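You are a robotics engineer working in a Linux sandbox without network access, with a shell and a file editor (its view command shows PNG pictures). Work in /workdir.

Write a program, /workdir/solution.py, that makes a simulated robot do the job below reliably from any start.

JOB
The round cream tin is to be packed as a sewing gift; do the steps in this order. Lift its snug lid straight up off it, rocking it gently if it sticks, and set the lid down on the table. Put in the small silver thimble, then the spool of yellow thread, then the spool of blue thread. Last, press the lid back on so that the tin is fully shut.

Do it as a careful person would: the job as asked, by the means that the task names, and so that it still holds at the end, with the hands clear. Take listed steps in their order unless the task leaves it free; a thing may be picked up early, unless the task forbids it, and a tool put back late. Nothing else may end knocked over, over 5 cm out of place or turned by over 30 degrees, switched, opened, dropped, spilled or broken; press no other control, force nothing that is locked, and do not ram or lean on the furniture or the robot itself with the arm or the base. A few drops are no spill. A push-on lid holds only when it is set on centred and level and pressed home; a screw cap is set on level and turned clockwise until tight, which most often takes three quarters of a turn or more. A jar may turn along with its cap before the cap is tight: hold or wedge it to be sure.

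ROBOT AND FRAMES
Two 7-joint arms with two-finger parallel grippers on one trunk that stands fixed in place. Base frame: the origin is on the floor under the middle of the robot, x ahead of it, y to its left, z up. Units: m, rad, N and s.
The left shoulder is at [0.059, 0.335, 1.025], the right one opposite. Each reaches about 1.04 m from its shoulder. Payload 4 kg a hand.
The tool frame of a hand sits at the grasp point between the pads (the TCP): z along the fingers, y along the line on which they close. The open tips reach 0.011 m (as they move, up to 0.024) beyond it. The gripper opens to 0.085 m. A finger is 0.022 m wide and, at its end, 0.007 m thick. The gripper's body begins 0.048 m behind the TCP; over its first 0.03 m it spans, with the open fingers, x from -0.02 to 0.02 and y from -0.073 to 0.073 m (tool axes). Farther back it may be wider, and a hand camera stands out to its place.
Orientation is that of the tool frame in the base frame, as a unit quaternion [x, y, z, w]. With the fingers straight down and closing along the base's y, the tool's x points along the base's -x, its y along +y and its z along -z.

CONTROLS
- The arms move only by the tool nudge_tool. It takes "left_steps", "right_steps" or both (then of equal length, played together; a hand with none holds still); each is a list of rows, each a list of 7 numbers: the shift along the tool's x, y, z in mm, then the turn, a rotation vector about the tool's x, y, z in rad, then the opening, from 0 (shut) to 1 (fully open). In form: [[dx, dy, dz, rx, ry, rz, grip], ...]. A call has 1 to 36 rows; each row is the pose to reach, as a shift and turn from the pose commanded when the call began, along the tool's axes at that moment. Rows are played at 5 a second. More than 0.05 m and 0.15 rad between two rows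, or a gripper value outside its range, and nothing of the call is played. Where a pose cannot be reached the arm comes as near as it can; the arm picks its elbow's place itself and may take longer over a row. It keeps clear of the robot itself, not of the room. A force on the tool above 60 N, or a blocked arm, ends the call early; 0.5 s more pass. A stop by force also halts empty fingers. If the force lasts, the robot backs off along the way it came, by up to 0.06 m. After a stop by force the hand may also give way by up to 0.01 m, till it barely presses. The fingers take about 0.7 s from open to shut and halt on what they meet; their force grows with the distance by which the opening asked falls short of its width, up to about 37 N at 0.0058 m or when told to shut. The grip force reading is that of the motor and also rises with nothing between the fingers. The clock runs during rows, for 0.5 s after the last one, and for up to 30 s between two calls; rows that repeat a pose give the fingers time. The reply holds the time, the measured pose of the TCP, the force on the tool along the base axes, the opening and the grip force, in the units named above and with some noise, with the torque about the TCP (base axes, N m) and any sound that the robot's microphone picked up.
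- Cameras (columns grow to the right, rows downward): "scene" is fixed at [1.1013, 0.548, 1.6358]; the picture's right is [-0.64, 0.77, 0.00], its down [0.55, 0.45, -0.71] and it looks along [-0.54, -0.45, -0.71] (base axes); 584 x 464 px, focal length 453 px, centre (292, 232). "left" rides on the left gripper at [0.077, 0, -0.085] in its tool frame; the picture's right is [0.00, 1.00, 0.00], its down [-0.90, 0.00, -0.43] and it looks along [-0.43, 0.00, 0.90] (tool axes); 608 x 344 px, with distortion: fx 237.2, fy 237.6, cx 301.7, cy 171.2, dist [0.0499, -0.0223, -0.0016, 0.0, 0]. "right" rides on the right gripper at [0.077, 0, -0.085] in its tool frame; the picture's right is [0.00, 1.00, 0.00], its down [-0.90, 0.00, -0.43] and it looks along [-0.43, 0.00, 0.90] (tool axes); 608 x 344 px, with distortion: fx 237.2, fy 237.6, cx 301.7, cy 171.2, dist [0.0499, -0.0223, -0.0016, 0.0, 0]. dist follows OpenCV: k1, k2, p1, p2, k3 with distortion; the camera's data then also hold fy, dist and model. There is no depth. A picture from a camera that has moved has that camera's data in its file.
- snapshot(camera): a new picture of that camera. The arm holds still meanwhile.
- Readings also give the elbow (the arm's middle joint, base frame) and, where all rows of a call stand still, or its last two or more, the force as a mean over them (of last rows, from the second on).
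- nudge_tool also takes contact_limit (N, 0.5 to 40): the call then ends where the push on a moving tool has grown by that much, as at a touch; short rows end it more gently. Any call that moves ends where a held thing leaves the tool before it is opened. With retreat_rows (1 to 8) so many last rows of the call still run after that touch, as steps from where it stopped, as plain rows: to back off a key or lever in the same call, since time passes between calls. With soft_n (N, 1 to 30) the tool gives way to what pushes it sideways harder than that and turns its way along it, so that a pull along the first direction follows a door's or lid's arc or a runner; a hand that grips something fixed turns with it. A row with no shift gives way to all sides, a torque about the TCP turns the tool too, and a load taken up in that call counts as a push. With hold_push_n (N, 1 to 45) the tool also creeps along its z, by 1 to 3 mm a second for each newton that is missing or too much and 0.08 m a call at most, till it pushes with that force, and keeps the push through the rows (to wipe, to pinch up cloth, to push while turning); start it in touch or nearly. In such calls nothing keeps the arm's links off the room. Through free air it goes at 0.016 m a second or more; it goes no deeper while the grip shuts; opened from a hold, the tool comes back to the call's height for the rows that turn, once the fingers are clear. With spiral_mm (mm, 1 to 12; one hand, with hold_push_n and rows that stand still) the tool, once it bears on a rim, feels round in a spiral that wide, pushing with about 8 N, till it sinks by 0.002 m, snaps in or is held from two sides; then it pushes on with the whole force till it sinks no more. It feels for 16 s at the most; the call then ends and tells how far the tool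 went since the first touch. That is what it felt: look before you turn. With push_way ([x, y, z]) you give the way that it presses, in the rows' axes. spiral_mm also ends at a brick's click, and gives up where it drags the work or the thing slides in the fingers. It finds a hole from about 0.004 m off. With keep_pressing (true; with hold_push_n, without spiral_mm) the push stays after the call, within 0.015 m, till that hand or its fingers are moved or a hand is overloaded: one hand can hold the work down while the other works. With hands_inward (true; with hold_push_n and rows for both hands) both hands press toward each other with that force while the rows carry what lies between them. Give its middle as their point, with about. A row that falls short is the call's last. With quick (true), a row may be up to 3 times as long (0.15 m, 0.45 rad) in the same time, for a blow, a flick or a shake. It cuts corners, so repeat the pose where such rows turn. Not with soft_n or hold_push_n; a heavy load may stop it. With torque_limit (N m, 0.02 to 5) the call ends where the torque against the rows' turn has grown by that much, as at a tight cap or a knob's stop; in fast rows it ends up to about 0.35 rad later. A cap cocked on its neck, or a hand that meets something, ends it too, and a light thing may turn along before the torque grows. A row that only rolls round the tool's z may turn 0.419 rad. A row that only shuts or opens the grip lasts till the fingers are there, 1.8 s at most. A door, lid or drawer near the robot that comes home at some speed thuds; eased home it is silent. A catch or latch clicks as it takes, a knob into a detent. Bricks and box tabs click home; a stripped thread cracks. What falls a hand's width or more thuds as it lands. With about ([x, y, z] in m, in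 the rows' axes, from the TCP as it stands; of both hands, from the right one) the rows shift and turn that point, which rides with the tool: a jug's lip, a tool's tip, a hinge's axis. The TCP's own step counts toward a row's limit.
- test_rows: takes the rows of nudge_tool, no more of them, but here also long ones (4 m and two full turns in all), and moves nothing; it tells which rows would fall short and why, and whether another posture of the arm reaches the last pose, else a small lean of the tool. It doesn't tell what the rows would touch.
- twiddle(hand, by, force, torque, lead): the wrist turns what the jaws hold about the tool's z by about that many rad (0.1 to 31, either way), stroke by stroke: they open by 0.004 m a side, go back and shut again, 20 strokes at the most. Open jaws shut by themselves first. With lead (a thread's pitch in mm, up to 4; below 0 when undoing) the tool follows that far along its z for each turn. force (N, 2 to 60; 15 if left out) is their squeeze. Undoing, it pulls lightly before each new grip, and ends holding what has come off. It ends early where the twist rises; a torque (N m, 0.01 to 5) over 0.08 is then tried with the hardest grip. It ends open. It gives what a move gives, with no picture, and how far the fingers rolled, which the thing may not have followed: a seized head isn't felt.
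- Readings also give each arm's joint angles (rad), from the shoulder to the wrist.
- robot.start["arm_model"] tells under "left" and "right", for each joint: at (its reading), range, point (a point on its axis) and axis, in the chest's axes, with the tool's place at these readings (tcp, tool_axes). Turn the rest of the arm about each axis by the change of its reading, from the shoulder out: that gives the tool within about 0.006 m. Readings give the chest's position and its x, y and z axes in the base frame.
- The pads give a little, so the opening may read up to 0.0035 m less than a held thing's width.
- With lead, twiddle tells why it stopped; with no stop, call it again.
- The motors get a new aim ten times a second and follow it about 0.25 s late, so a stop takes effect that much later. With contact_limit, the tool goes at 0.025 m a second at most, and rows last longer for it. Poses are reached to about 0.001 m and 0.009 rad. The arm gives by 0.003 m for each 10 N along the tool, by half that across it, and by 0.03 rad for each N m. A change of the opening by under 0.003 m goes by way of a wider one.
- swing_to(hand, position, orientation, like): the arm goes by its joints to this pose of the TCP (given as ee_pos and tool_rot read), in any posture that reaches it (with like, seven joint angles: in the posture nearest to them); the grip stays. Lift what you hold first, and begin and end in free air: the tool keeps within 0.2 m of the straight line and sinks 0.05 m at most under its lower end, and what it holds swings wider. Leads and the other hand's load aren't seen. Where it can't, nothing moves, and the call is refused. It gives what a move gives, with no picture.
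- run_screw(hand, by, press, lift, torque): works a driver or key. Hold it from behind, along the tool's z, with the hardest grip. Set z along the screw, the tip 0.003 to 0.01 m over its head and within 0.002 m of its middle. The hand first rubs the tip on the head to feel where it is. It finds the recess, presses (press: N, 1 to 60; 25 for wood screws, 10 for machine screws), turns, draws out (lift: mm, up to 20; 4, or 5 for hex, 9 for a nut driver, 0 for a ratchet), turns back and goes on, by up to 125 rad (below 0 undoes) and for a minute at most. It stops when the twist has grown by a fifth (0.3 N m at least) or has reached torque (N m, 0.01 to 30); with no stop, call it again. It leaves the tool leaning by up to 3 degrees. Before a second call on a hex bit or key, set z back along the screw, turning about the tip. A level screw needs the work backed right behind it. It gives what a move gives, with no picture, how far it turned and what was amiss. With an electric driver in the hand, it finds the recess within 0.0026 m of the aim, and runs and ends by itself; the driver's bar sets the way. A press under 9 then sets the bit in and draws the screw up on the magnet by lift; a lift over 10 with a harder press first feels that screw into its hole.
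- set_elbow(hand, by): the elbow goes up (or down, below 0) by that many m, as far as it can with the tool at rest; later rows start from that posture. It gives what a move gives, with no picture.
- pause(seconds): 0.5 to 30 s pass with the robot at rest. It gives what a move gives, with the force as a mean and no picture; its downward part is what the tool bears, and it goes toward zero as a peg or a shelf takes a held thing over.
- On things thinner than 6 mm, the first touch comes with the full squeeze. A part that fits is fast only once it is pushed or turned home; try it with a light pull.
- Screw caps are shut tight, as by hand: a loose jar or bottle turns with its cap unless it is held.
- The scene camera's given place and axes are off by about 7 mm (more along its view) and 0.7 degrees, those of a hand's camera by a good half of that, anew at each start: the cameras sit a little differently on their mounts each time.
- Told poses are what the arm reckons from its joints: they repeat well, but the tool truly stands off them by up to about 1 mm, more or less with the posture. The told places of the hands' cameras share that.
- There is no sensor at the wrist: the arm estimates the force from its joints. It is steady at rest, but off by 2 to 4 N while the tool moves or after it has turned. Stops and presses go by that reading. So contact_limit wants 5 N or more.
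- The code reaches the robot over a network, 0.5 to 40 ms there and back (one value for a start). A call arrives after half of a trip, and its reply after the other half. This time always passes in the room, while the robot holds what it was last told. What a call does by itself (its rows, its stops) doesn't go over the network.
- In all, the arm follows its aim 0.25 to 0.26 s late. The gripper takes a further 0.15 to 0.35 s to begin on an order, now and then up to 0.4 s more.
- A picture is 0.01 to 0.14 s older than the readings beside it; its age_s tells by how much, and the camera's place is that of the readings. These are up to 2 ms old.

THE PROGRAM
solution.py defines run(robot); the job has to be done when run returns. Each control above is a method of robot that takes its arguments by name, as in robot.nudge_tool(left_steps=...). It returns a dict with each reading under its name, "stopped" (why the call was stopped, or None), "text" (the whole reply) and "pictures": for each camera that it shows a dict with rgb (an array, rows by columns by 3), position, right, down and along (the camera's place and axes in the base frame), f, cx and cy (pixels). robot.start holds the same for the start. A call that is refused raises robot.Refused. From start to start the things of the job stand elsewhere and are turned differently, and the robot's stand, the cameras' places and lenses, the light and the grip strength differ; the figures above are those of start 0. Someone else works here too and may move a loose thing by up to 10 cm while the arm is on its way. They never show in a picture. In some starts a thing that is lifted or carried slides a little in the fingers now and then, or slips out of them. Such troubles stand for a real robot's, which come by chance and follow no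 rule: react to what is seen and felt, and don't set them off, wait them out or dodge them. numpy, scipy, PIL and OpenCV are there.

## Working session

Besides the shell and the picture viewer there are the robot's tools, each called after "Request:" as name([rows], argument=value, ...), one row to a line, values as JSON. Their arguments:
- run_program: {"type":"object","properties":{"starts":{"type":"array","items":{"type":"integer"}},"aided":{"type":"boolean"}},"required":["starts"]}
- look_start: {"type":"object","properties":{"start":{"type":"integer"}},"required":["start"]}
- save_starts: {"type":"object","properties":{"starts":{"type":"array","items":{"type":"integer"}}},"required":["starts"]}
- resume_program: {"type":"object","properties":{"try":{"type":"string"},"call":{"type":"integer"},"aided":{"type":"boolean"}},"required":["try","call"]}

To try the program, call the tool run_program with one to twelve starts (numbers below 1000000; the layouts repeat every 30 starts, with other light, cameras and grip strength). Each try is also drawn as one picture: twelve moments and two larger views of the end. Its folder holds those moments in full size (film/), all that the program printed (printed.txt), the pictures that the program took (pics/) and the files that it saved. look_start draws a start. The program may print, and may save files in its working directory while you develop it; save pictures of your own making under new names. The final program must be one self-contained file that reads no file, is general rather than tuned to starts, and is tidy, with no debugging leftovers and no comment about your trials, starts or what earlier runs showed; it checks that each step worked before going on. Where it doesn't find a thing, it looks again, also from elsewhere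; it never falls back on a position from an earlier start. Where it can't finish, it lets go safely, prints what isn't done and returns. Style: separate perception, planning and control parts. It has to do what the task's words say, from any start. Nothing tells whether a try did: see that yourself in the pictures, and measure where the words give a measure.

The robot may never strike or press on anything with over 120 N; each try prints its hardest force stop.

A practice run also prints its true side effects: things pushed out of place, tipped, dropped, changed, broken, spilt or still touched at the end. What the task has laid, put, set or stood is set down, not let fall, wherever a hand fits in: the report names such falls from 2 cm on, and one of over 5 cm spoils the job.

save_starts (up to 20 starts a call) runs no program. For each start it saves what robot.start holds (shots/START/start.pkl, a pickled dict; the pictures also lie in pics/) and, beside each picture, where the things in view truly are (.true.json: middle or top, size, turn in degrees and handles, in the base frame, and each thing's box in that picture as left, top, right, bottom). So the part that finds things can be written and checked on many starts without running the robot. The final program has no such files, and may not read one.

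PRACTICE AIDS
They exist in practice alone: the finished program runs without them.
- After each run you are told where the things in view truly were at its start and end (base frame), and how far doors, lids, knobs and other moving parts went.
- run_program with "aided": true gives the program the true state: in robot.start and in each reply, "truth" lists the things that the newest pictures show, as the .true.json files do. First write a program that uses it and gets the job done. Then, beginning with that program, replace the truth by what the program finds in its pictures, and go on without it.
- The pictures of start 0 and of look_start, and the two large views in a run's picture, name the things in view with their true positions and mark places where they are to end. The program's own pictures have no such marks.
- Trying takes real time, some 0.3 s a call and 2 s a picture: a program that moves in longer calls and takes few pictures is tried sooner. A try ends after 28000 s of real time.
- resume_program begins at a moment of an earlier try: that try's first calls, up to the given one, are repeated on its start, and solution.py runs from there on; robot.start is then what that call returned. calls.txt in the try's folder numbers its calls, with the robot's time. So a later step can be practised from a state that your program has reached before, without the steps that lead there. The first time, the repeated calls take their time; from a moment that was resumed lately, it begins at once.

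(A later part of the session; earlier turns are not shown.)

View /workdir/v/h.png

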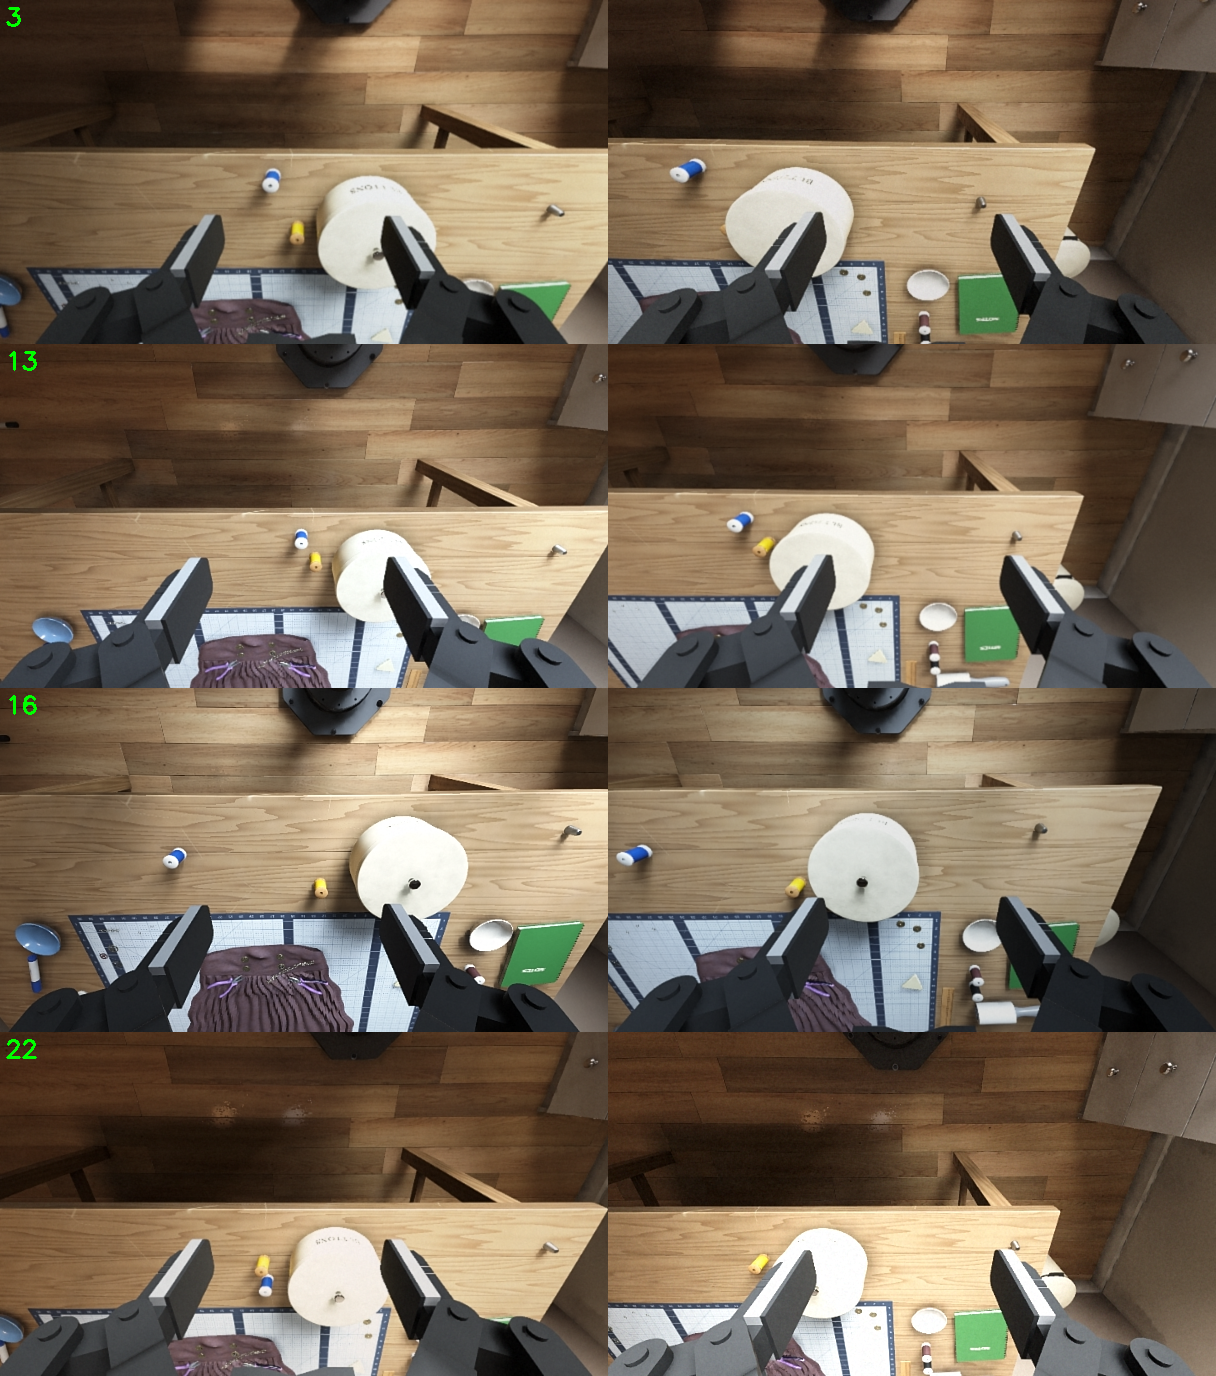

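```bash
cd /workdir; mkdir -p dev; cat > dev/base.py <<'E'
import numpy as np, cv2
from scipy.spatial.transform import Rotation as Rot
DOWN=Rot.from_quat([0,1,0,0])
def down(yaw=0.0): return Rot.from_rotvec([0,0,yaw])*DOWN
class Arm:
    def __init__(s,robot,side):
        s.r=robot;s.side=side;s.last=robot.start;s.grip=1.0 if robot.start[side+'_grasp_force']<3 else 0.0
    @property
    def p(s): return np.array(s.last[s.side+'_ee_pos'])
    @property
    def R(s): return Rot.from_quat(s.last[s.side+'_tool_rot'])
    def show(s,tag=''):
        l=s.last;k=s.side
        extra=[x for x in l['text'].split('\n') if not x.startswith(('left_','right_','chest','time'))]
        print(tag,'t',l['time'],'p',l[k+'_ee_pos'],'q',l[k+'_tool_rot'],'F',l[k+'_force'],'T',l[k+'_torque'],'o',l[k+'_opening'],'g',l[k+'_grasp_force'],l['stopped'],extra,list(l['pictures']))
    def rows(s,rows,tag='',**kw):
        s.last=s.r.nudge_tool(**{s.side+'_steps':rows},**kw); s.show(tag); return s.last
    def go(s,p=None,R=None,grip=None,step=0.04,turn=0.12,hold=0,tag='',**kw):
        p=s.p if p is None else np.array(p,float);R=s.R if R is None else R
        if grip is not None: s.grip=grip
        d=s.R.inv().apply(p-s.p);w=(s.R.inv()*R).as_rotvec()
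        n=int(max(1,np.ceil(np.linalg.norm(d)/step),np.ceil(np.linalg.norm(w)/turn)))
        rows=[[*(d*1000*i/n),*(w*i/n),s.grip] for i in range(1,n+1)]
        rows+= [rows[-1]]*hold
        return s.rows([[float(v) for v in r] for r in rows],tag,**kw)
def truth(robot,cam='scene',names=('lid','button tin')):
    r=robot.snapshot(camera=cam)
    for t in r.get('truth',[]):
        if t['name'] in names: print('   TRUE',t['name'],t['centre'],t['yaw'],t['tilt'],t['foot_top_z'],t.get('handles',''))
    return r
E
cat dev/base.py > solution.py; cat >> solution.py <<'E'
def run(robot):
    print(robot.start['truth'])
    T={t['name']:t for t in robot.start['truth']}
    L=Arm(robot,'left')
    k=np.array(T['lid']['handles'][0])
    L.go(k+[-0.05,0,0.12],down(),tag='hover'); print(L.last['text']); print(L.last.keys())
    r=truth(robot,'left'); print(r['text'], r.keys())
    L.go(k+[0,0,0.08],down(),tag='hover'); truth(robot,'left')
    L.go(k+[0,0,0.03],down(),tag='hover'); truth(robot,'left')
    L.go(k+[0,0,0.03],down(),grip=0.45,tag='hover'); truth(robot,'left')
    L.go(k+[0,0,-0.01],down(),step=0.003,contact_limit=5,tag='touch'); truth(robot,'left')
    L.go(L.p+[0,0,0.004],tag='up')
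    L.go(grip=0,hold=2,tag='close'); truth(robot,'left')
    for i in range(8):
        L.rows([[0,0,-1.5,0,0,0,0],[0,0,-3,0,0,0,0],[0,0,-3,0,0,0,0],[0,0,-3,0,0,0,0]],tag='lift'); truth(robot)
    truth(robot,'left');truth(robot,'right')
E
```

```text
(no output)
```

Request:
run_program(starts=[0], aided=true)

```text
start 0: the program ran to its end; ended at 20 s after 31 calls; force stops 0; side effects: button tin/cap is still touched; picture: runs/003_start0/film.png
truly, at the start (base frame, m): button tin middle [0.64, 0.05, 0.822], turned -90.0 degrees; thimble middle [0.632, 0.497, 0.791], turned 113.0 degrees; thread spool middle [0.559, -0.256, 0.801], turned 123.0 degrees; thread spool middle [0.747, -0.409, 0.801], turned 54.0 degrees; lid middle [0.64, 0.05, 0.868], turned -90.0 degrees
truly, at the end (base frame, m): button tin middle [0.64, 0.05, 0.822], turned -90.0 degrees; thimble middle [0.632, 0.497, 0.791], turned 113.0 degrees; thread spool middle [0.559, -0.256, 0.801], turned 123.0 degrees; thread spool middle [0.747, -0.409, 0.801], turned 54.0 degrees; lid middle [0.64, 0.05, 0.892], turned -90.0 degrees; spare crest button middle [0.815, 0.11, 0.785], turned 40.0 degrees; spare crest button middle [0.83, 0.15, 0.785], turned -70.0 degrees; spare crest button middle [0.885, 0.16, 0.785], turned -150.0 degrees; white dish middle [0.84, 0.31, 0.79], turned -90.0 degrees; sewn crest button middle [0.92, -0.211, 0.786], turned -89.0 degrees; marking chalk middle [1.023, 0.133, 0.786], turned -70.0 degrees; fine brass chain middle [0.968, -0.188, 0.788]; sewn crest button middle [0.955, -0.209, 0.786], turned -58.0 degrees; thread spool middle [0.97, 0.305, 0.801], turned -90.0 degrees; chain-nose pliers middle [1.014, -0.136, 0.788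], turned -103.0 degrees
ool's z of: [0.698, -6.109]"] []
   TRUE button tin [0.64, 0.05, 0.822] -90.0 0 [0.78, 0.865] 
   TRUE lid [0.64, 0.05, 0.874] -90.0 0 [0.857, 0.891] [[0.64, 0.05, 0.886]]
lift t 13.8 p [0.6399, 0.05, 0.9046] q [0.001, 1.0, 0.002, -0.001] F [0.1, -0.2, -1.4] T [-0.09, -0.1, -0.01] o 0.0213 g 36.7 None ["left joints allow a turn about the tool's z of: [0.698, -6.109]"] []
   TRUE button tin [0.64, 0.05, 0.822] -90.0 0 [0.78, 0.865] 
   TRUE lid [0.64, 0.05, 0.877] -90.0 0 [0.86, 0.894] [[0.64, 0.05, 0.889]]
lift t 15.2 p [0.64, 0.05, 0.9076] q [0.001, 1.0, 0.002, -0.001] F [-0.3, 0.3, -1.5] T [-0.16, -0.12, 0.0] o 0.0213 g 36.3 None ["left joints allow a turn about the tool's z of: [0.698, -6.109]"] []
   TRUE button tin [0.64, 0.05, 0.822] -90.0 0 [0.78, 0.865] 
   TRUE lid [0.64, 0.05, 0.88] -90.0 0 [0.863, 0.897] [[0.64, 0.05, 0.892]]
lift t 16.4 p [0.6398, 0.0502, 0.9106] q [0.001, 1.0, 0.002, -0.001] F [-0.4, -0.3, -1.4] T [-0.05, -0.12, -0.09] o 0.0213 g 37.2 None ["left joints allow a turn about the tool's z of: [0.698, -6.109]"] []
   TRUE button tin [0.64, 0.05, 0.822] -90.0 0 [0.78, 0.865] 
   TRUE lid [0.64, 0.05, 0.883] -90.0 0 [0.866, 0.9] [[0.64, 0.05, 0.895]]
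lift t 17.8 p [0.6399, 0.05, 0.9143] q [0.001, 1.0, 0.002, -0.001] F [-0.8, -0.5, -2.3] T [0.06, -0.22, -0.12] o 0.0213 g 36.7 None ["left joints allow a turn about the tool's z of: [0.698, -6.109]"] []
   TRUE button tin [0.64, 0.05, 0.822] -90.0 0 [0.78, 0.865] 
   TRUE lid [0.64, 0.05, 0.886] -90.0 0 [0.87, 0.903] [[0.64, 0.05, 0.899]]
lift t 19.1 p [0.6399, 0.0501, 0.9172] q [0.001, 1.0, 0.002, -0.001] F [-0.3, -0.6, -2.1] T [0.05, -0.16, -0.12] o 0.0213 g 37.0 None ["left joints allow a turn about the tool's z of: [0.698, -6.109]"] []
   TRUE button tin [0.64, 0.05, 0.822] -90.0 0 [0.78, 0.865] 
   TRUE lid [0.64, 0.05, 0.889] -90.0 0 [0.872, 0.906] [[0.64, 0.05, 0.902]]
lift t 20.4 p [0.6398, 0.0493, 0.9202] q [0.001, 1.0, 0.002, -0.001] F [-0.2, -0.5, -1.1] T [-0.02, -0.18, -0.07] o 0.0213 g 37.3 None ["left joints allow a turn about the tool's z of: [0.698, -6.109]"] []
   TRUE button tin [0.64, 0.05, 0.822] -90.0 0 [0.78, 0.865] 
   TRUE lid [0.64, 0.05, 0.892] -90.0 0 [0.876, 0.909] [[0.64, 0.05, 0.905]]
   TRUE button tin [0.64, 0.05, 0.822] -90.0 0 [0.78, 0.865] 
   TRUE lid [0.64, 0.05, 0.892] -90.0 0 [0.876, 0.909] [[0.64, 0.05, 0.905]]
   TRUE button tin [0.64, 0.05, 0.822] -90.0 0 [0.78, 0.865] 
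   TRUE lid [0.64, 0.05, 0.892] -90.0 0 [0.876, 0.909] [[0.64, 0.05, 0.905]]
```

```bash
cd /workdir; ls -R runs/003_start0 | head -80 | tr '\n' ' '; cut -c1-420 runs/003_start0/printed.txt | head -75; head -8 runs/003_start0/calls.txt | cut -c1-300
```

```text
runs/003_start0: calls.txt film film.png pics printed.txt solution.py  runs/003_start0/film: 00_0s.png 01_5s.png 02_11s.png 03_11s.png 04_13s.png 05_14s.png 06_15s.png 07_16s.png 08_18s.png 09_19s.png 10_20s.png 11_20s.png  runs/003_start0/pics: 000_left.json 000_left.png 000_right.json 000_right.png 000_scene.json 000_scene.png 002_left.json 002_left.png 004_left.json 004_left.png 006_left.json 006_left.png 009_left.json 009_left.png 011_left.json 011_left.png 014_left.json 014_left.png 017_scene.json 017_scene.png 019_scene.json 019_scene.png 021_scene.json 021_scene.png 023_scene.json 023_scene.png 025_scene.json 025_scene.png 027_scene.json 027_scene.png 029_scene.json 029_scene.png 031_scene.json 031_scene.png 032_left.json 032_left.png 033_right.json 033_right.png [{'name': 'button tin', 'centre': [0.64, 0.05, 0.822], 'size': [0.196, 0.196, 0.085], 'yaw': -90.0, 'tilt': 0, 'foot_top_z': [0.78, 0.865]}, {'name': 'thimble', 'centre': [0.632, 0.497, 0.791], 'size': [0.018, 0.018, 0.022], 'yaw': 113.0, 'tilt': 0, 'foot_top_z': [0.78, 0.802]}, {'name': 'thread spool', 'centre': [0.559, -0.256, 0.801], 'size': [0.028, 0.028, 0.043], 'yaw': 123.0, 'tilt': 0, 'foot_top_z': [0.78, 0.82
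hover t 2.1 p [0.5901, 0.0498, 0.9993] q [0.0, 1.0, 0.001, -0.002] F [-0.3, -0.2, 0.6] T [0.17, -0.07, 0.06] o 0.0851 g 0.1 None ["left joints allow a turn about the tool's z of: [0.698, -6.109]"] []
time: 2.1
left_ee_pos: [0.5901, 0.0498, 0.9993]
left_tool_rot: [0.0, 1.0, 0.001, -0.002]
left_force: [-0.3, -0.2, 0.6]
left_torque: [0.17, -0.07, 0.06]
left_opening: 0.0851
left_grasp_force: 0.1
left_joint angles: [0.272, 0.81, -0.557, 0.88, 0.393, 1.539, 2.449]
left_elbow: [0.353, 0.255, 1.3171]
right_ee_pos: [0.3487, -0.1404, 1.1577]
right_tool_rot: [0.0, 1.0, 0.0, 0.0]
right_force: [0.2, -1.0, 2.4]
right_torque: [0.21, 0.04, -0.04]
right_opening: 0.0851
right_grasp_force: 0.1
right_joint angles: [0.127, 0.103, -0.513, 1.408, 0.051, 1.646, 2.506]
right_elbow: [0.0999, -0.3311, 1.444]
left joints allow a turn about the tool's z of: [0.698, -6.109]
chest position: [0.0, -0.0, 1.0249]
chest axes: [[1.0, 0.0, 0.0001], [0.0, 1.0, 0.0], [-0.0001, 0.0, 1.0]]
dict_keys(['stopped', 'text', 'time', 'left_ee_pos', 'left_tool_rot', 'left_force', 'left_torque', 'left_opening', 'left_grasp_force', 'left_joint angles', 'left_elbow', 'right_ee_pos', 'right_tool_rot', 'right_force', 'right_torque', 'right_opening', 'right_grasp_force', 'right_joint angles', 'right_elbow', "left joints allow a turn about the tool's z of", 'chest position', 'chest axes', 'truth', 'pictures'])
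   TRUE button tin [0.64, 0.05, 0.822] -90.0 0 [0.78, 0.865] 
   TRUE lid [0.64, 0.05, 0.868] -90.0 0 [0.851, 0.885] [[0.64, 0.05, 0.88]]
taken dict_keys(['stopped', 'text', 'taken', 'truth', 'pictures'])
hover t 3.0 p [0.6394, 0.0496, 0.9604] q [0.001, 1.0, 0.0, -0.002] F [-0.6, -2.0, 1.4] T [0.28, -0.11, -0.18] o 0.0851 g 0.1 None ["left joints allow a turn about the tool's z of: [0.524, -5.934]"] []
   TRUE button tin [0.64, 0.05, 0.822] -90.0 0 [0.78, 0.865] 
   TRUE lid [0.64, 0.05, 0.868] -90.0 0 [0.851, 0.885] [[0.64, 0.05, 0.88]]
hover t 4.0 p [0.641, 0.0503, 0.9101] q [0.0, 1.0, 0.0, 0.001] F [-0.6, -0.6, 1.0] T [0.2, -0.23, -0.09] o 0.0851 g 0.1 None ["left joints allow a turn about the tool's z of: [0.698, -6.109]"] []
   TRUE button tin [0.64, 0.05, 0.822] -90.0 0 [0.78, 0.865] 
   TRUE lid [0.64, 0.05, 0.868] -90.0 0 [0.851, 0.885] [[0.64, 0.05, 0.88]]
hover t 5.3 p [0.6403, 0.0506, 0.9103] q [0.001, 1.0, -0.003, 0.003] F [0.1, -0.6, -0.7] T [0.24, -0.03, -0.08] o 0.0384 g 0.0 None ["left joints allow a turn about the tool's z of: [0.698, -6.109]"] []
   TRUE button tin [0.64, 0.05, 0.822] -90.0 0 [0.78, 0.865] 
   TRUE lid [0.64, 0.05, 0.868] -90.0 0 [0.851, 0.885] [[0.64, 0.05, 0.88]]
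touch t 7.5 p [0.6396, 0.0498, 0.8922] q [0.001, 1.0, -0.002, 0.002] F [0.3, 0.0, 2.1] T [0.0, 0.02, 0.06] o 0.0389 g 0.1 stopped in row 9 (left hand): the force on the tool changed by as much as was asked; the commanded pose now lies on the row's line, as far along as the tool got ["left joints allow a turn about the tool's z of: [0.698, -6.109]", "stopped in row 9 (left hand): the force on the tool changed by as mu
   TRUE button tin [0.64, 0.05, 0.822] -90.0 0 [0.78, 0.865] 
   TRUE lid [0.64, 0.05, 0.868] -90.0 0 [0.851, 0.885] [[0.64, 0.05, 0.88]]
up t 8.2 p [0.6398, 0.05, 0.8956] q [0.001, 1.0, 0.002, -0.001] F [0.0, -0.4, 0.8] T [-0.07, -0.03, -0.07] o 0.0384 g 0.0 None ["left joints allow a turn about the tool's z of: [0.698, -6.109]"] []
close t 9.9 p [0.6398, 0.05, 0.8957] q [0.001, 1.0, 0.002, -0.001] F [-0.4, -0.2, 0.4] T [-0.08, -0.11, -0.07] o 0.0213 g 37.2 None ["left joints allow a turn about the tool's z of: [0.698, -6.109]"] []
   TRUE button tin [0.64, 0.05, 0.822] -90.0 0 [0.78, 0.865] 
   TRUE lid [0.64, 0.05, 0.868] -90.0 0 [0.851, 0.885] [[0.64, 0.05, 0.88]]
lift t 11.2 p [0.6396, 0.0499, 0.8982] q [0.001, 1.0, 0.002, -0.001] F [0.0, -0.3, -0.5] T [-0.07, -0.07, -0.09] o 0.0213 g 36.3 None ["left joints allow a turn about the tool's z of: [0.698, -6.109]", 'heard: pop'] []
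   TRUE button tin [0.64, 0.05, 0.822] -90.0 0 [0.78, 0.865] 
   TRUE lid [0.64, 0.05, 0.87] -90.0 0 [0.854, 0.887] [[0.64, 0.05, 0.883]]
lift t 12.5 p [0.6401, 0.0498, 0.9019] q [0.001, 1.0, 0.002, -0.001] F [-0.2, -0.2, -0.8] T [-0.09, -0.16, -0.09] o 0.0213 g 36.8 None ["left joints allow a turn about the tool's z of: [0.698, -6.109]"] []
   TRUE button tin [0.64, 0.05, 0.822] -90.0 0 [0.78, 0.865] 
   TRUE lid [0.64, 0.05, 0.874] -90.0 0 [0.857, 0.891] [[0.64, 0.05, 0.886]]
lift t 13.8 p [0.6399, 0.05, 0.9046] q [0.001, 1.0, 0.002, -0.001] F [0.1, -0.2, -1.4] T [-0.09, -0.1, -0.01] o 0.0213 g 36.7 None ["left joints allow a turn about the tool's z of: [0.698, -6.109]"] []
   TRUE button tin [0.64, 0.05, 0.822] -90.0 0 [0.78, 0.865] 
   TRUE lid [0.64, 0.05, 0.877] -90.0 0 [0.86, 0.894] [[0.64, 0.05, 0.889]]
lift t 15.2 p [0.64, 0.05, 0.9076] q [0.001, 1.0, 0.002, -0.001] F [-0.3, 0.3, -1.5] T [-0.16, -0.12, 0.0] o 0.0213 g 36.3 None ["left joints allow a turn about the tool's z of: [0.698, -6.109]"] []
   TRUE button tin [0.64, 0.05, 0.822] -90.0 0 [0.78, 0.865] 
   TRUE lid [0.64, 0.05, 0.88] -90.0 0 [0.863, 0.897] [[0.64, 0.05, 0.892]]
lift t 16.4 p [0.6398, 0.0502, 0.9106] q [0.001, 1.0, 0.002, -0.001] F [-0.4, -0.3, -1.4] T [-0.05, -0.12, -0.09] o 0.0213 g 37.2 None ["left joints allow a turn about the tool's z of: [0.698, -6.109]"] []
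   TRUE button tin [0.64, 0.05, 0.822] -90.0 0 [0.78, 0.865] 
   TRUE lid [0.64, 0.05, 0.883] -90.0 0 [0.866, 0.9] [[0.64, 0.05, 0.895]]
lift t 17.8 p [0.6399, 0.05, 0.9143] q [0.001, 1.0, 0.002, -0.001] F [-0.8, -0.5, -2.3] T [0.06, -0.22, -0.12] o 0.0213 g 36.7 None ["left joints allow a turn about the tool's z of: [0.698, -6.109]"] []
   TRUE button tin [0.64, 0.05, 0.822] -90.0 0 [0.78, 0.865] 
   TRUE lid [0.64, 0.05, 0.886] -90.0 0 [0.87, 0.903] [[0.64, 0.05, 0.899]]
lift t 19.1 p [0.6399, 0.0501, 0.9172] q [0.001, 1.0, 0.002, -0.001] F [-0.3, -0.6, -2.1] T [0.05, -0.16, -0.12] o 0.0213 g 37.0 None ["left joints allow a turn about the tool's z of: [0.698, -6.109]"] []
   TRUE button tin [0.64, 0.05, 0.822] -90.0 0 [0.78, 0.865] 
   TRUE lid [0.64, 0.05, 0.889] -90.0 0 [0.872, 0.906] [[0.64, 0.05, 0.902]]
lift t 20.4 p [0.6398, 0.0493, 0.9202] q [0.001, 1.0, 0.002, -0.001] F [-0.2, -0.5, -1.1] T [-0.02, -0.18, -0.07] o 0.0213 g 37.3 None ["left joints allow a turn about the tool's z of: [0.698, -6.109]"] []
   TRUE button tin [0.64, 0.05, 0.822] -90.0 0 [0.78, 0.865] 
   TRUE lid [0.64, 0.05, 0.892] -90.0 0 [0.876, 0.909] [[0.64, 0.05, 0.905]]
   TRUE button tin [0.64, 0.05, 0.822] -90.0 0 [0.78, 0.865] 
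   TRUE lid [0.64, 0.05, 0.892] -90.0 0 [0.876, 0.909] [[0.64, 0.05, 0.905]]
   TRUE button tin [0.64, 0.05, 0.822] -90.0 0 [0.78, 0.865] 
   TRUE lid [0.64, 0.05, 0.892] -90.0 0 [0.876, 0.909] [[0.64, 0.05, 0.905]]
1 2.1 s nudge_tool
2 2.1 s snapshot
3 3.0 s nudge_tool
4 3.0 s snapshot
5 4.0 s nudge_tool
6 4.0 s snapshot
7 5.3 s nudge_tool
8 5.3 s snapshot
```

```bash
cd /workdir; cat > dev/mont.py <<'E'
import sys,cv2,numpy as np,os
def mont(files,out,cols=2,scale=1.0):
    ims=[]
    for f in files:
        im=cv2.imread(f) if isinstance(f,str) else f.copy()
        im=cv2.resize(im,None,fx=scale,fy=scale,interpolation=cv2.INTER_CUBIC if scale>1 else cv2.INTER_AREA)
        if isinstance(f,str): cv2.putText(im,'/'.join(f.split('/')[1:]).replace('pics/','')[:-4],(3,14),0,0.45,(0,255,0),1)
        ims.append(im)
    h=max(i.shape[0] for i in ims);w=max(i.shape[1] for i in ims)
    rows=-(-len(ims)//cols);M=np.zeros((rows*h,cols*w,3),np.uint8)
    for k,i in enumerate(ims): M[k//cols*h:k//cols*h+i.shape[0],k%cols*w:k%cols*w+i.shape[1]]=i
    cv2.imwrite(out,M)
if __name__=='__main__': mont(sys.argv[4:],sys.argv[1],int(sys.argv[2]),float(sys.argv[3]))
E
P=runs/003_start0/pics; python dev/mont.py v/m.png 2 1.3 $P/{002,004,006,011,014,032}_left.png $P/033_right.png
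```

```text
(no output)
```

View /workdir/v/m.png

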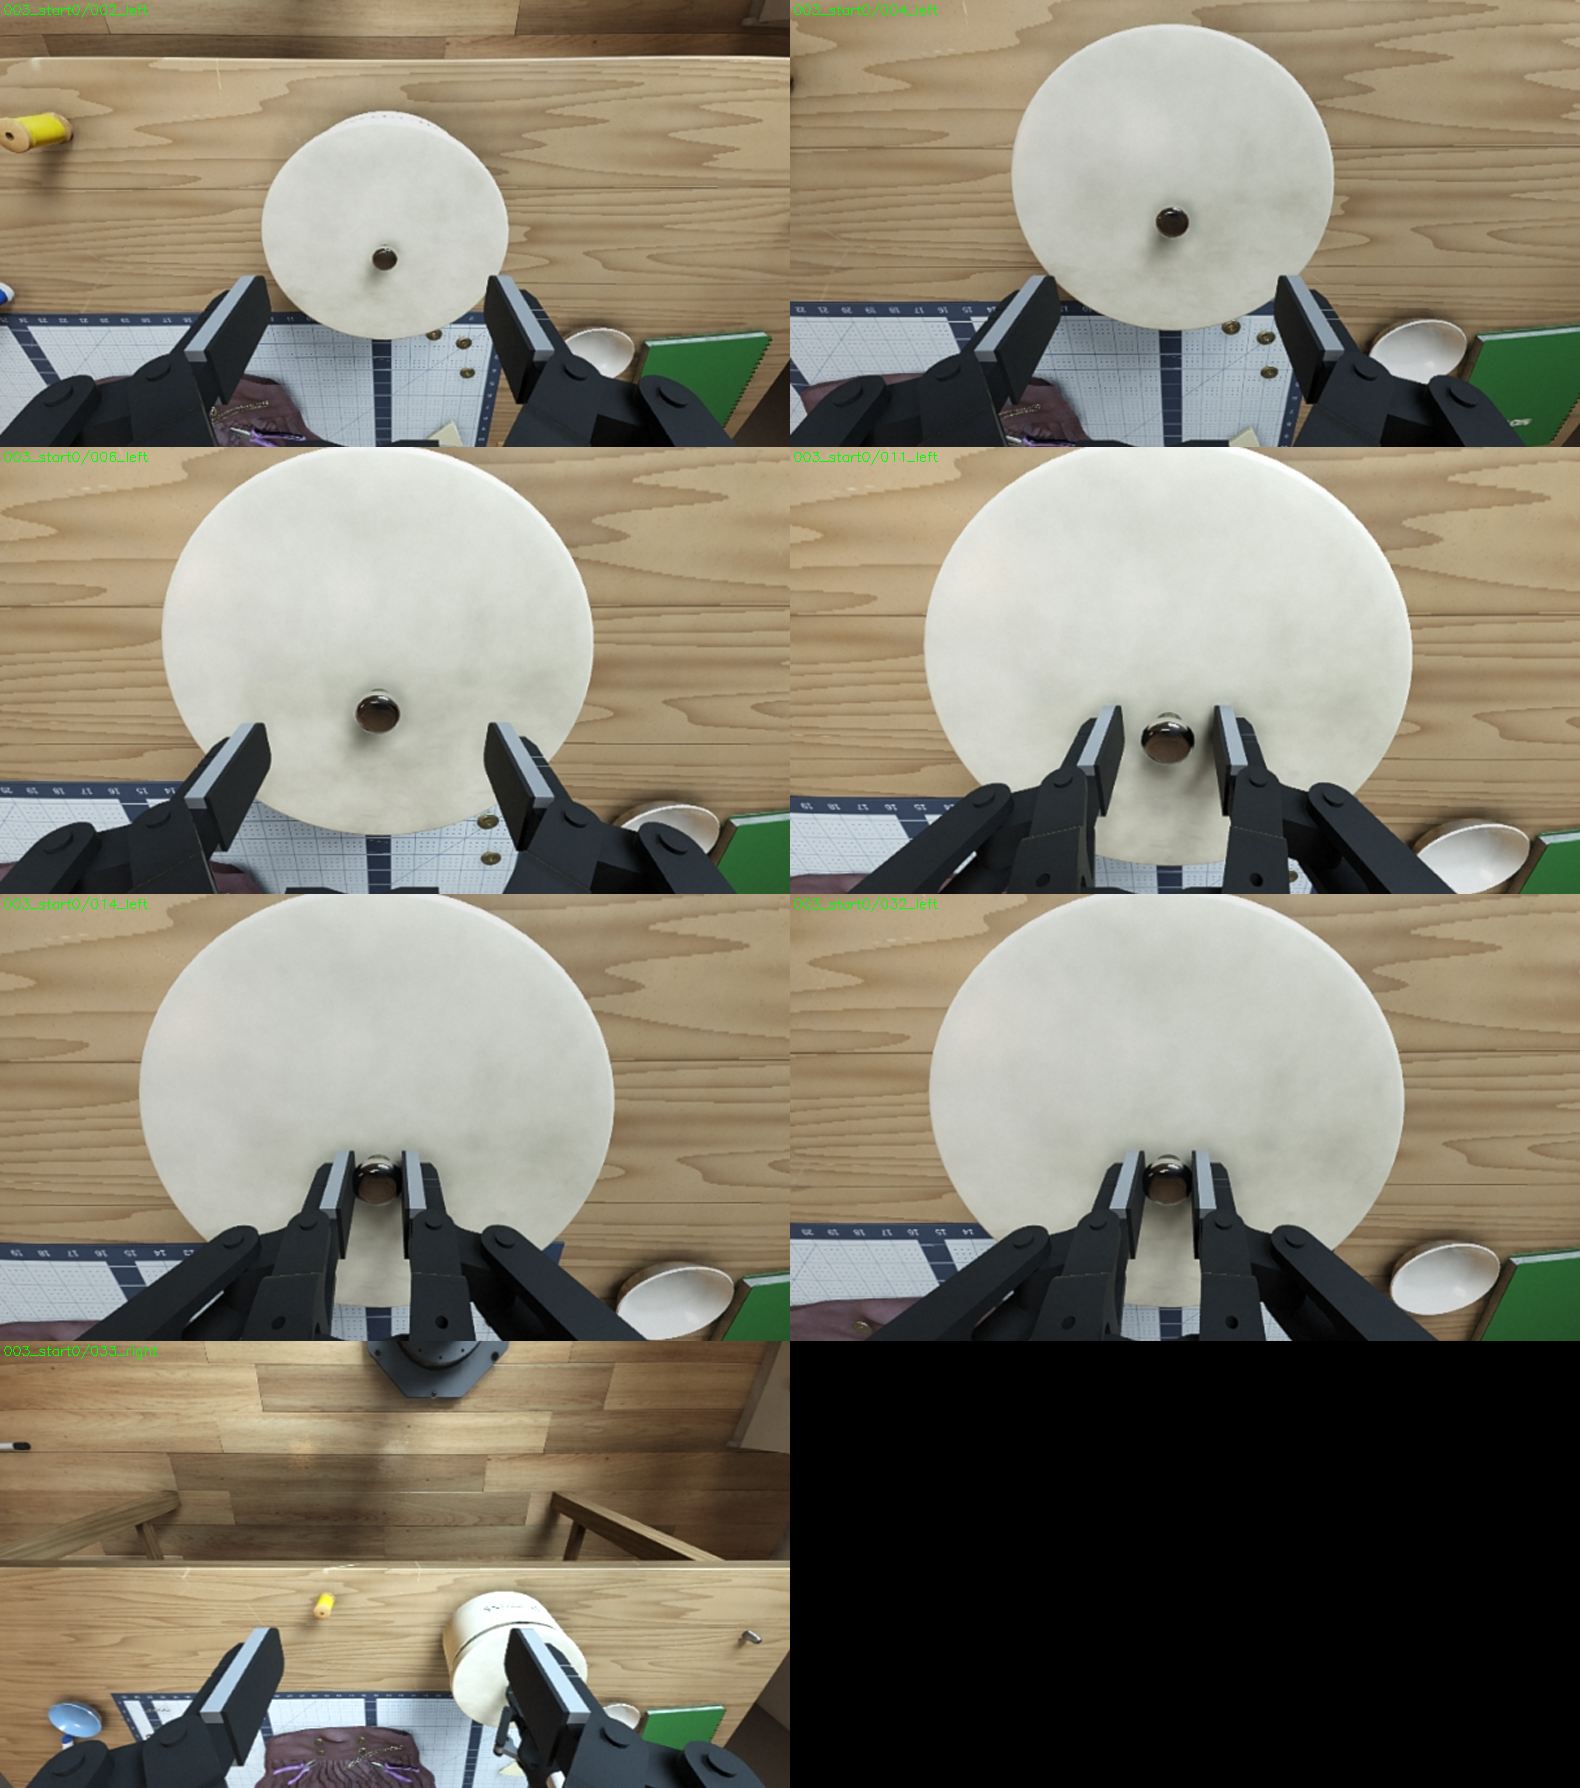

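```bash
cd /workdir; sed -i "s/x.startswith(('left_','right_','chest','time'))/x.startswith(('left','right','chest','time','stopped'))/; s/,l\['stopped'\],extra,list(l\['pictures'\]))/,(l['stopped'] or '')[:90],extra)/" dev/base.py; cat dev/base.py > solution.py; cat >> solution.py <<'E'
def run(robot):
    T={t['name']:t for t in robot.start['truth']}
    L=Arm(robot,'left');R=Arm(robot,'right')
    k=np.array(T['lid']['handles'][0])
    L.go(k+[0,0,0.08],down(),grip=0.45,tag='hover')
    L.go(k+[0,0,0.02],down(),tag='hover')
    for z in (0.012,0.010,0.008,0.006,0.004):
        L.go(k+[0,0,z],down(),hold=3,tag='probe')
    L.go(k+[0,0,0.011],down(),tag='up')
    L.go(grip=0,hold=2,tag='close'); truth(robot,'left')
    g=L.p
    L.go(g+[0,0,0.03],down(),step=0.005,tag='lift'); truth(robot,'left')
    L.go(g+[-0.03,0.24,0.04],down(0.3),tag='carry'); truth(robot,'left')
    L.go(g+[-0.03,0.24,-0.06],down(0.3),tag='carry'); truth(robot,'left')
    for z in (-0.068,-0.070,-0.072,-0.074):
        L.go(g+[-0.03,0.24,z],down(0.3),hold=3,tag='probe')
    truth(robot,'left')
    R.go(k+[-0.03,-0.05,0.06],down(0.5),tag='R look'); truth(robot,'right')
    R.go(k+[0.02,0.0,0.03],down(0.5),grip=0.3,tag='R look'); truth(robot,'right'); truth(robot)
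    for z in (0.815,0.810,0.808,0.806,0.804,0.802):
        R.go([k[0]+0.02,k[1],z],down(0.5),hold=3,tag='R probe')
        if R.last['right_force'][2]>8: break
    truth(robot,'right'); truth(robot)
    R.go(k+[0.0,0.0,0.05],down(0.5));R.go([0.5,-0.2,0.98],down(0))
    L.go(g+[-0.03,0.24,0.03],down(0.3),tag='carry')
    L.go(g+[0,0,0.03],down(),tag='carry');truth(robot,'left')
    for z in (0.016,0.012,0.008,0.004,0.002,0.0,-0.002,-0.004,-0.006,-0.008):
        L.go(g+[0,0,z],down(),hold=3,tag='seat %g'%z); truth(robot,'left')
        if L.last['left_force'][2]>35: break
    L.go(grip=0.6,hold=2,tag='open')
    L.go(g+[0,0,0.06],down(),tag='up');truth(robot,'left')
E
```

```text
(no output)
```

Request:
run_program(starts=[0], aided=true)

```text
start 0: the program ran to its end; ended at 46 s after 47 calls; force stops 4, the hardest at 84 N; side effects: none; picture: runs/004_start0/film.png
truly, at the start (base frame, m): button tin middle [0.64, 0.05, 0.822], turned -90.0 degrees; thimble middle [0.632, 0.497, 0.791], turned 113.0 degrees; thread spool middle [0.559, -0.256, 0.801], turned 123.0 degrees; thread spool middle [0.747, -0.409, 0.801], turned 54.0 degrees; lid middle [0.64, 0.05, 0.868], turned -90.0 degrees
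truly, at the end (base frame, m): button tin middle [0.637, 0.042, 0.822], turned -90.0 degrees; thimble middle [0.632, 0.497, 0.791], turned 113.0 degrees; thread spool middle [0.559, -0.256, 0.801], turned 123.0 degrees; thread spool middle [0.747, -0.409, 0.801], turned 54.0 degrees; lid middle [0.638, 0.046, 0.875], turned -91.0 degrees; spare crest button middle [0.815, 0.11, 0.785], turned 40.0 degrees; spare crest button middle [0.83, 0.15, 0.785], turned -70.0 degrees; spare crest button middle [0.885, 0.16, 0.785], turned -150.0 degrees; white dish middle [0.84, 0.31, 0.79], turned -90.0 degrees; sewn crest button middle [0.92, -0.211, 0.786], turned -89.0 degrees; marking chalk middle [1.023, 0.133, 0.786], turned -70.0 degrees; fine brass chain middle [0.968, -0.188, 0.788]; thread spool middle [0.97, 0.305, 0.801], turned -90.0 degrees; sewn crest button middle [0.955, -0.209, 0.786], turned -58.0 degrees; chain-nose pliers middle [1.014, -0.136, 0.788], turned -103.0 degrees
truly, parts that move: chain-nose pliers grip turns from 17 (shut) to 0 (open) degrees: 17 at the start, 17 to 17 on the way, 17 at the end
5, 0.989, 0.0, 0.003] F [0.9, 0.3, -1.9] T [0.03, 0.07, -0.1] o 0.0179 g 26.2  ['stops so far: 4, the hardest at 84 N']
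carry t 35.7 p [0.641, 0.0511, 0.9247] q [0.001, 1.0, 0.005, 0.0] F [-1.8, 0.9, 3.3] T [0.47, -0.09, -0.17] o 0.0199 g 32.1  ['stops so far: 4, the hardest at 84 N']
   TRUE button tin [0.636, 0.042, 0.822] -90.0 0 [0.78, 0.865] 
   TRUE lid [0.64, 0.048, 0.892] -90.0 15 [0.844, 0.939] [[0.64, 0.052, 0.904]]
seat 0.016 t 37.0 p [0.6398, 0.0484, 0.912] q [0.003, 1.0, 0.002, 0.003] F [-2.1, -0.7, 5.8] T [0.72, -0.02, -0.07] o 0.0207 g 34.8  ['stops so far: 4, the hardest at 84 N']
   TRUE button tin [0.636, 0.042, 0.822] -90.0 0 [0.78, 0.865] 
   TRUE lid [0.639, 0.048, 0.877] -91.0 6 [0.847, 0.908] [[0.639, 0.049, 0.89]]
seat 0.012 t 38.3 p [0.64, 0.0485, 0.9118] q [0.0, 1.0, -0.001, 0.001] F [-6.2, 0.0, 15.0] T [0.84, 0.05, -0.07] o 0.0207 g 34.6  ['stops so far: 4, the hardest at 84 N']
   TRUE button tin [0.637, 0.042, 0.822] -90.0 0 [0.78, 0.865] 
   TRUE lid [0.639, 0.048, 0.877] -91.0 6 [0.847, 0.907] [[0.639, 0.049, 0.889]]
seat 0.008 t 39.7 p [0.6401, 0.0485, 0.9115] q [-0.001, 1.0, -0.003, 0.0] F [-12.1, 1.9, 28.2] T [0.74, 0.25, -0.03] o 0.0207 g 35.2  ['stops so far: 4, the hardest at 84 N']
   TRUE button tin [0.637, 0.042, 0.822] -90.0 0 [0.78, 0.865] 
   TRUE lid [0.639, 0.047, 0.877] -91.0 6 [0.847, 0.906] [[0.639, 0.049, 0.889]]
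seat 0.004 t 41.0 p [0.6439, 0.0477, 0.902] q [-0.002, 1.0, -0.014, 0.0] F [-7.6, -0.6, 31.6] T [-0.16, 0.35, 0.11] o 0.0213 g 35.4  ['stops so far: 4, the hardest at 84 N']
   TRUE button tin [0.637, 0.042, 0.822] -90.0 0 [0.78, 0.865] 
   TRUE lid [0.639, 0.046, 0.876] -91.0 5 [0.847, 0.905] [[0.64, 0.047, 0.888]]
seat 0.002 t 42.3 p [0.6438, 0.0476, 0.9019] q [-0.002, 1.0, -0.009, 0.004] F [-3.9, -2.9, 38.6] T [-0.67, 0.47, 0.12] o 0.0213 g 35.7  ['stops so far: 4, the hardest at 84 N']
   TRUE button tin [0.637, 0.042, 0.822] -90.0 0 [0.78, 0.865] 
   TRUE lid [0.639, 0.046, 0.876] -91.0 5 [0.847, 0.905] [[0.64, 0.047, 0.888]]
open t 44.6 p [0.6438, 0.0477, 0.9021] q [-0.002, 1.0, -0.011, 0.001] F [1.0, 0.3, -0.5] T [0.02, 0.1, -0.1] o 0.0515 g 0.1  ['stops so far: 4, the hardest at 84 N']
up t 45.5 p [0.6395, 0.0557, 0.9215] q [0.003, 1.0, 0.022, -0.005] F [0.0, -1.5, 0.1] T [0.41, -0.02, -0.12] o 0.0515 g 0.1  ['stops so far: 4, the hardest at 84 N']
   TRUE button tin [0.637, 0.042, 0.822] -90.0 0 [0.78, 0.865] 
   TRUE lid [0.638, 0.046, 0.875] -91.0 5 [0.848, 0.902] [[0.639, 0.047, 0.888]]
```

```bash
cd /workdir; D=$(ls -d runs/*|tail -1); echo $D; grep -v "TRUE button" $D/printed.txt | cut -c1-200 | head -42; ls $D/pics/*.png | xargs -n1 basename | tr '\n' ' '
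```

```text
runs/004_start0
hover t 2.3 p [0.6395, 0.0494, 0.9595] q [-0.001, 1.0, 0.002, -0.002] F [-0.6, -0.1, 0.3] T [0.13, -0.19, -0.03] o 0.0389 g 0.1  []
hover t 3.2 p [0.6402, 0.0502, 0.9] q [-0.001, 1.0, -0.001, 0.0] F [0.7, -1.3, 1.2] T [0.2, 0.12, -0.17] o 0.0389 g 0.0  []
probe t 4.5 p [0.6403, 0.05, 0.8921] q [0.003, 1.0, -0.002, 0.0] F [0.5, -0.6, 0.9] T [0.15, -0.01, -0.14] o 0.0389 g 0.0  []
probe t 5.8 p [0.6405, 0.0499, 0.8919] q [-0.001, 1.0, -0.001, 0.001] F [0.4, -0.4, 3.4] T [0.15, -0.01, -0.16] o 0.0389 g 0.6  []
probe t 7.1 p [0.6405, 0.0498, 0.8918] q [-0.001, 1.0, 0.0, 0.002] F [-0.2, -0.5, 8.3] T [0.11, 0.04, -0.14] o 0.0389 g 0.2  []
probe t 9.7 p [0.6406, 0.0496, 0.892] q [0.001, 1.0, 0.0, 0.003] F [-1.6, -0.5, 13.5] T [0.36, 0.06, -0.2] o 0.0364 g 3.8  []
probe t 11.0 p [0.6406, 0.0495, 0.8919] q [0.001, 1.0, 0.0, 0.003] F [-2.1, -0.2, 24.2] T [0.43, 0.08, -0.25] o 0.0364 g 3.9  []
up t 11.7 p [0.6408, 0.0496, 0.8919] q [0.001, 1.0, -0.002, 0.0] F [-3.0, 0.0, 24.9] T [0.52, -0.07, -0.26] o 0.0364 g 4.5  []
close t 13.8 p [0.6412, 0.0499, 0.8934] q [-0.003, 1.0, -0.003, 0.003] F [-2.2, 0.9, 26.7] T [0.36, 0.01, -0.22] o 0.0213 g 35.8  []
   TRUE lid [0.64, 0.05, 0.868] -90.0 0 [0.851, 0.885] [[0.64, 0.05, 0.88]]
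lift t 15.7 p [0.6384, 0.0513, 0.9006] q [0.002, 1.0, 0.005, -0.008] F [0.1, -0.5, -2.3] T [0.16, -0.02, -0.23] o 0.0213 g 35.5  ['heard: pop']
   TRUE lid [0.637, 0.052, 0.875] -90.0 1 [0.857, 0.893] [[0.637, 0.052, 0.888]]
carry t 17.7 p [0.6109, 0.2889, 0.9352] q [-0.15, 0.989, -0.001, -0.001] F [-0.6, -1.4, -1.9] T [0.34, -0.26, -0.09] o 0.0213 g 35.4  []
   TRUE lid [0.609, 0.288, 0.909] -73.0 0 [0.891, 0.927] [[0.609, 0.288, 0.922]]
carry t 18.8 p [0.6147, 0.2911, 0.8672] q [-0.15, 0.989, -0.004, 0.007] F [-12.3, 3.2, 54.8] T [-0.02, 0.37, -0.14] o 0.0188 g 30.2  []
   TRUE lid [0.615, 0.285, 0.838] -75.0 25 [0.773, 0.903] [[0.615, 0.291, 0.85]]
probe t 19.6 p [0.6149, 0.2922, 0.868] q [-0.15, 0.989, -0.001, 0.005] F [-2.8, 0.8, 6.4] T [0.21, 0.11, 0.06] o 0.0188 g 28.9 stopped in row 2 (left hand): the force on the tool passed its limit at 8
probe t 20.6 p [0.6167, 0.2922, 0.8676] q [-0.148, 0.989, -0.001, 0.005] F [-2.7, -0.1, 6.8] T [0.22, 0.17, 0.04] o 0.0188 g 28.9 stopped in row 3 (left hand): the force on the tool passed its limit a
probe t 21.7 p [0.6175, 0.2924, 0.8678] q [-0.148, 0.989, 0.003, 0.008] F [-2.4, 0.9, 6.1] T [0.29, 0.16, -0.06] o 0.0188 g 29.0 stopped in row 3 (left hand): the force on the tool passed its limit at
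probe t 22.7 p [0.6188, 0.2926, 0.8677] q [-0.147, 0.989, -0.001, 0.013] F [-3.3, 0.5, 6.5] T [0.26, 0.14, 0.03] o 0.0188 g 28.4 stopped in row 3 (left hand): the force on the tool passed its limit at
   TRUE lid [0.619, 0.287, 0.839] -74.0 26 [0.774, 0.903] [[0.618, 0.292, 0.85]]
R look t 25.2 p [0.6095, 0.0002, 0.9402] q [-0.249, 0.969, -0.001, -0.002] F [1.1, 0.4, 2.4] T [0.05, 0.13, 0.01] o 0.0851 g 0.1  ['stops so far: 4, the hardest at 84 N']
   TRUE lid [0.619, 0.287, 0.839] -74.0 26 [0.774, 0.903] [[0.619, 0.292, 0.85]]
R look t 27.3 p [0.66, 0.0491, 0.9095] q [-0.245, 0.97, -0.001, 0.002] F [1.2, 1.4, 1.7] T [-0.24, 0.22, 0.2] o 0.026 g 0.0  ['stops so far: 4, the hardest at 84 N']
   TRUE lid [0.62, 0.287, 0.839] -74.0 26 [0.774, 0.903] [[0.619, 0.292, 0.85]]
   TRUE lid [0.62, 0.287, 0.839] -74.0 26 [0.774, 0.903] [[0.619, 0.292, 0.85]]
R probe t 29.2 p [0.6623, 0.0522, 0.8421] q [-0.239, 0.971, -0.015, 0.023] F [-8.4, -2.4, 33.1] T [-1.13, -1.01, 0.02] o 0.0263 g 1.8  ['stops so far: 4, the hardest at 84 N']
   TRUE lid [0.62, 0.287, 0.839] -74.0 26 [0.775, 0.903] [[0.619, 0.292, 0.85]]
   TRUE lid [0.62, 0.287, 0.839] -74.0 26 [0.775, 0.903] [[0.619, 0.292, 0.85]]
 t 30.4 p [0.6422, 0.0459, 0.9032] q [-0.256, 0.966, 0.013, -0.024] F [0.7, 0.5, 1.5] T [0.11, 0.01, -0.04] o 0.026 g 0.0  ['stops so far: 4, the hardest at 84 N']
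 t 32.9 p [0.499, -0.2001, 0.9798] q [0.003, 1.0, 0.003, 0.001] F [2.0, 1.1, 2.6] T [-0.17, 0.3, 0.14] o 0.026 g 0.0  ['stops so far: 4, the hardest at 84 N']
carry t 33.8 p [0.6112, 0.2892, 0.9215] q [-0.15, 0.989, 0.0, 0.003] F [0.9, 0.3, -1.9] T [0.03, 0.07, -0.1] o 0.0179 g 26.2  ['stops so far: 4, the hardest at 84 N']
carry t 35.7 p [0.641, 0.0511, 0.9247] q [0.001, 1.0, 0.005, 0.0] F [-1.8, 0.9, 3.3] T [0.47, -0.09, -0.17] o 0.0199 g 32.1  ['stops so far: 4, the hardest at 84 N']
   TRUE lid [0.64, 0.048, 0.892] -90.0 15 [0.844, 0.939] [[0.64, 0.052, 0.904]]
seat 0.016 t 37.0 p [0.6398, 0.0484, 0.912] q [0.003, 1.0, 0.002, 0.003] F [-2.1, -0.7, 5.8] T [0.72, -0.02, -0.07] o 0.0207 g 34.8  ['stops so far: 4, the hardest at 84 N']
   TRUE lid [0.639, 0.048, 0.877] -91.0 6 [0.847, 0.908] [[0.639, 0.049, 0.89]]
seat 0.012 t 38.3 p [0.64, 0.0485, 0.9118] q [0.0, 1.0, -0.001, 0.001] F [-6.2, 0.0, 15.0] T [0.84, 0.05, -0.07] o 0.0207 g 34.6  ['stops so far: 4, the hardest at 84 N']
   TRUE lid [0.639, 0.048, 0.877] -91.0 6 [0.847, 0.907] [[0.639, 0.049, 0.889]]
seat 0.008 t 39.7 p [0.6401, 0.0485, 0.9115] q [-0.001, 1.0, -0.003, 0.0] F [-12.1, 1.9, 28.2] T [0.74, 0.25, -0.03] o 0.0207 g 35.2  ['stops so far: 4, the hardest at 84 N']
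   TRUE lid [0.639, 0.047, 0.877] -91.0 6 [0.847, 0.906] [[0.639, 0.049, 0.889]]
seat 0.004 t 41.0 p [0.6439, 0.0477, 0.902] q [-0.002, 1.0, -0.014, 0.0] F [-7.6, -0.6, 31.6] T [-0.16, 0.35, 0.11] o 0.0213 g 35.4  ['stops so far: 4, the hardest at 84 N']
   TRUE lid [0.639, 0.046, 0.876] -91.0 5 [0.847, 0.905] [[0.64, 0.047, 0.888]]
000_left.png 000_right.png 000_scene.png 012_left.png 014_left.png 017_left.png 019_left.png 025_left.png 027_right.png 029_right.png 030_scene.png 032_right.png 033_scene.png 039_left.png 041_left.png 043_left.png 045_left.png 048_left.png 050_left.png 053_left.png 
```

```bash
cd /workdir; P=runs/004_start0/pics; python dev/mont.py v/m.png 2 1.3 $P/{017,019}_left.png $P/{027,029,032}_right.png $P/039_left.png $P/{030,033}_scene.png
```

```text
(no output)
```

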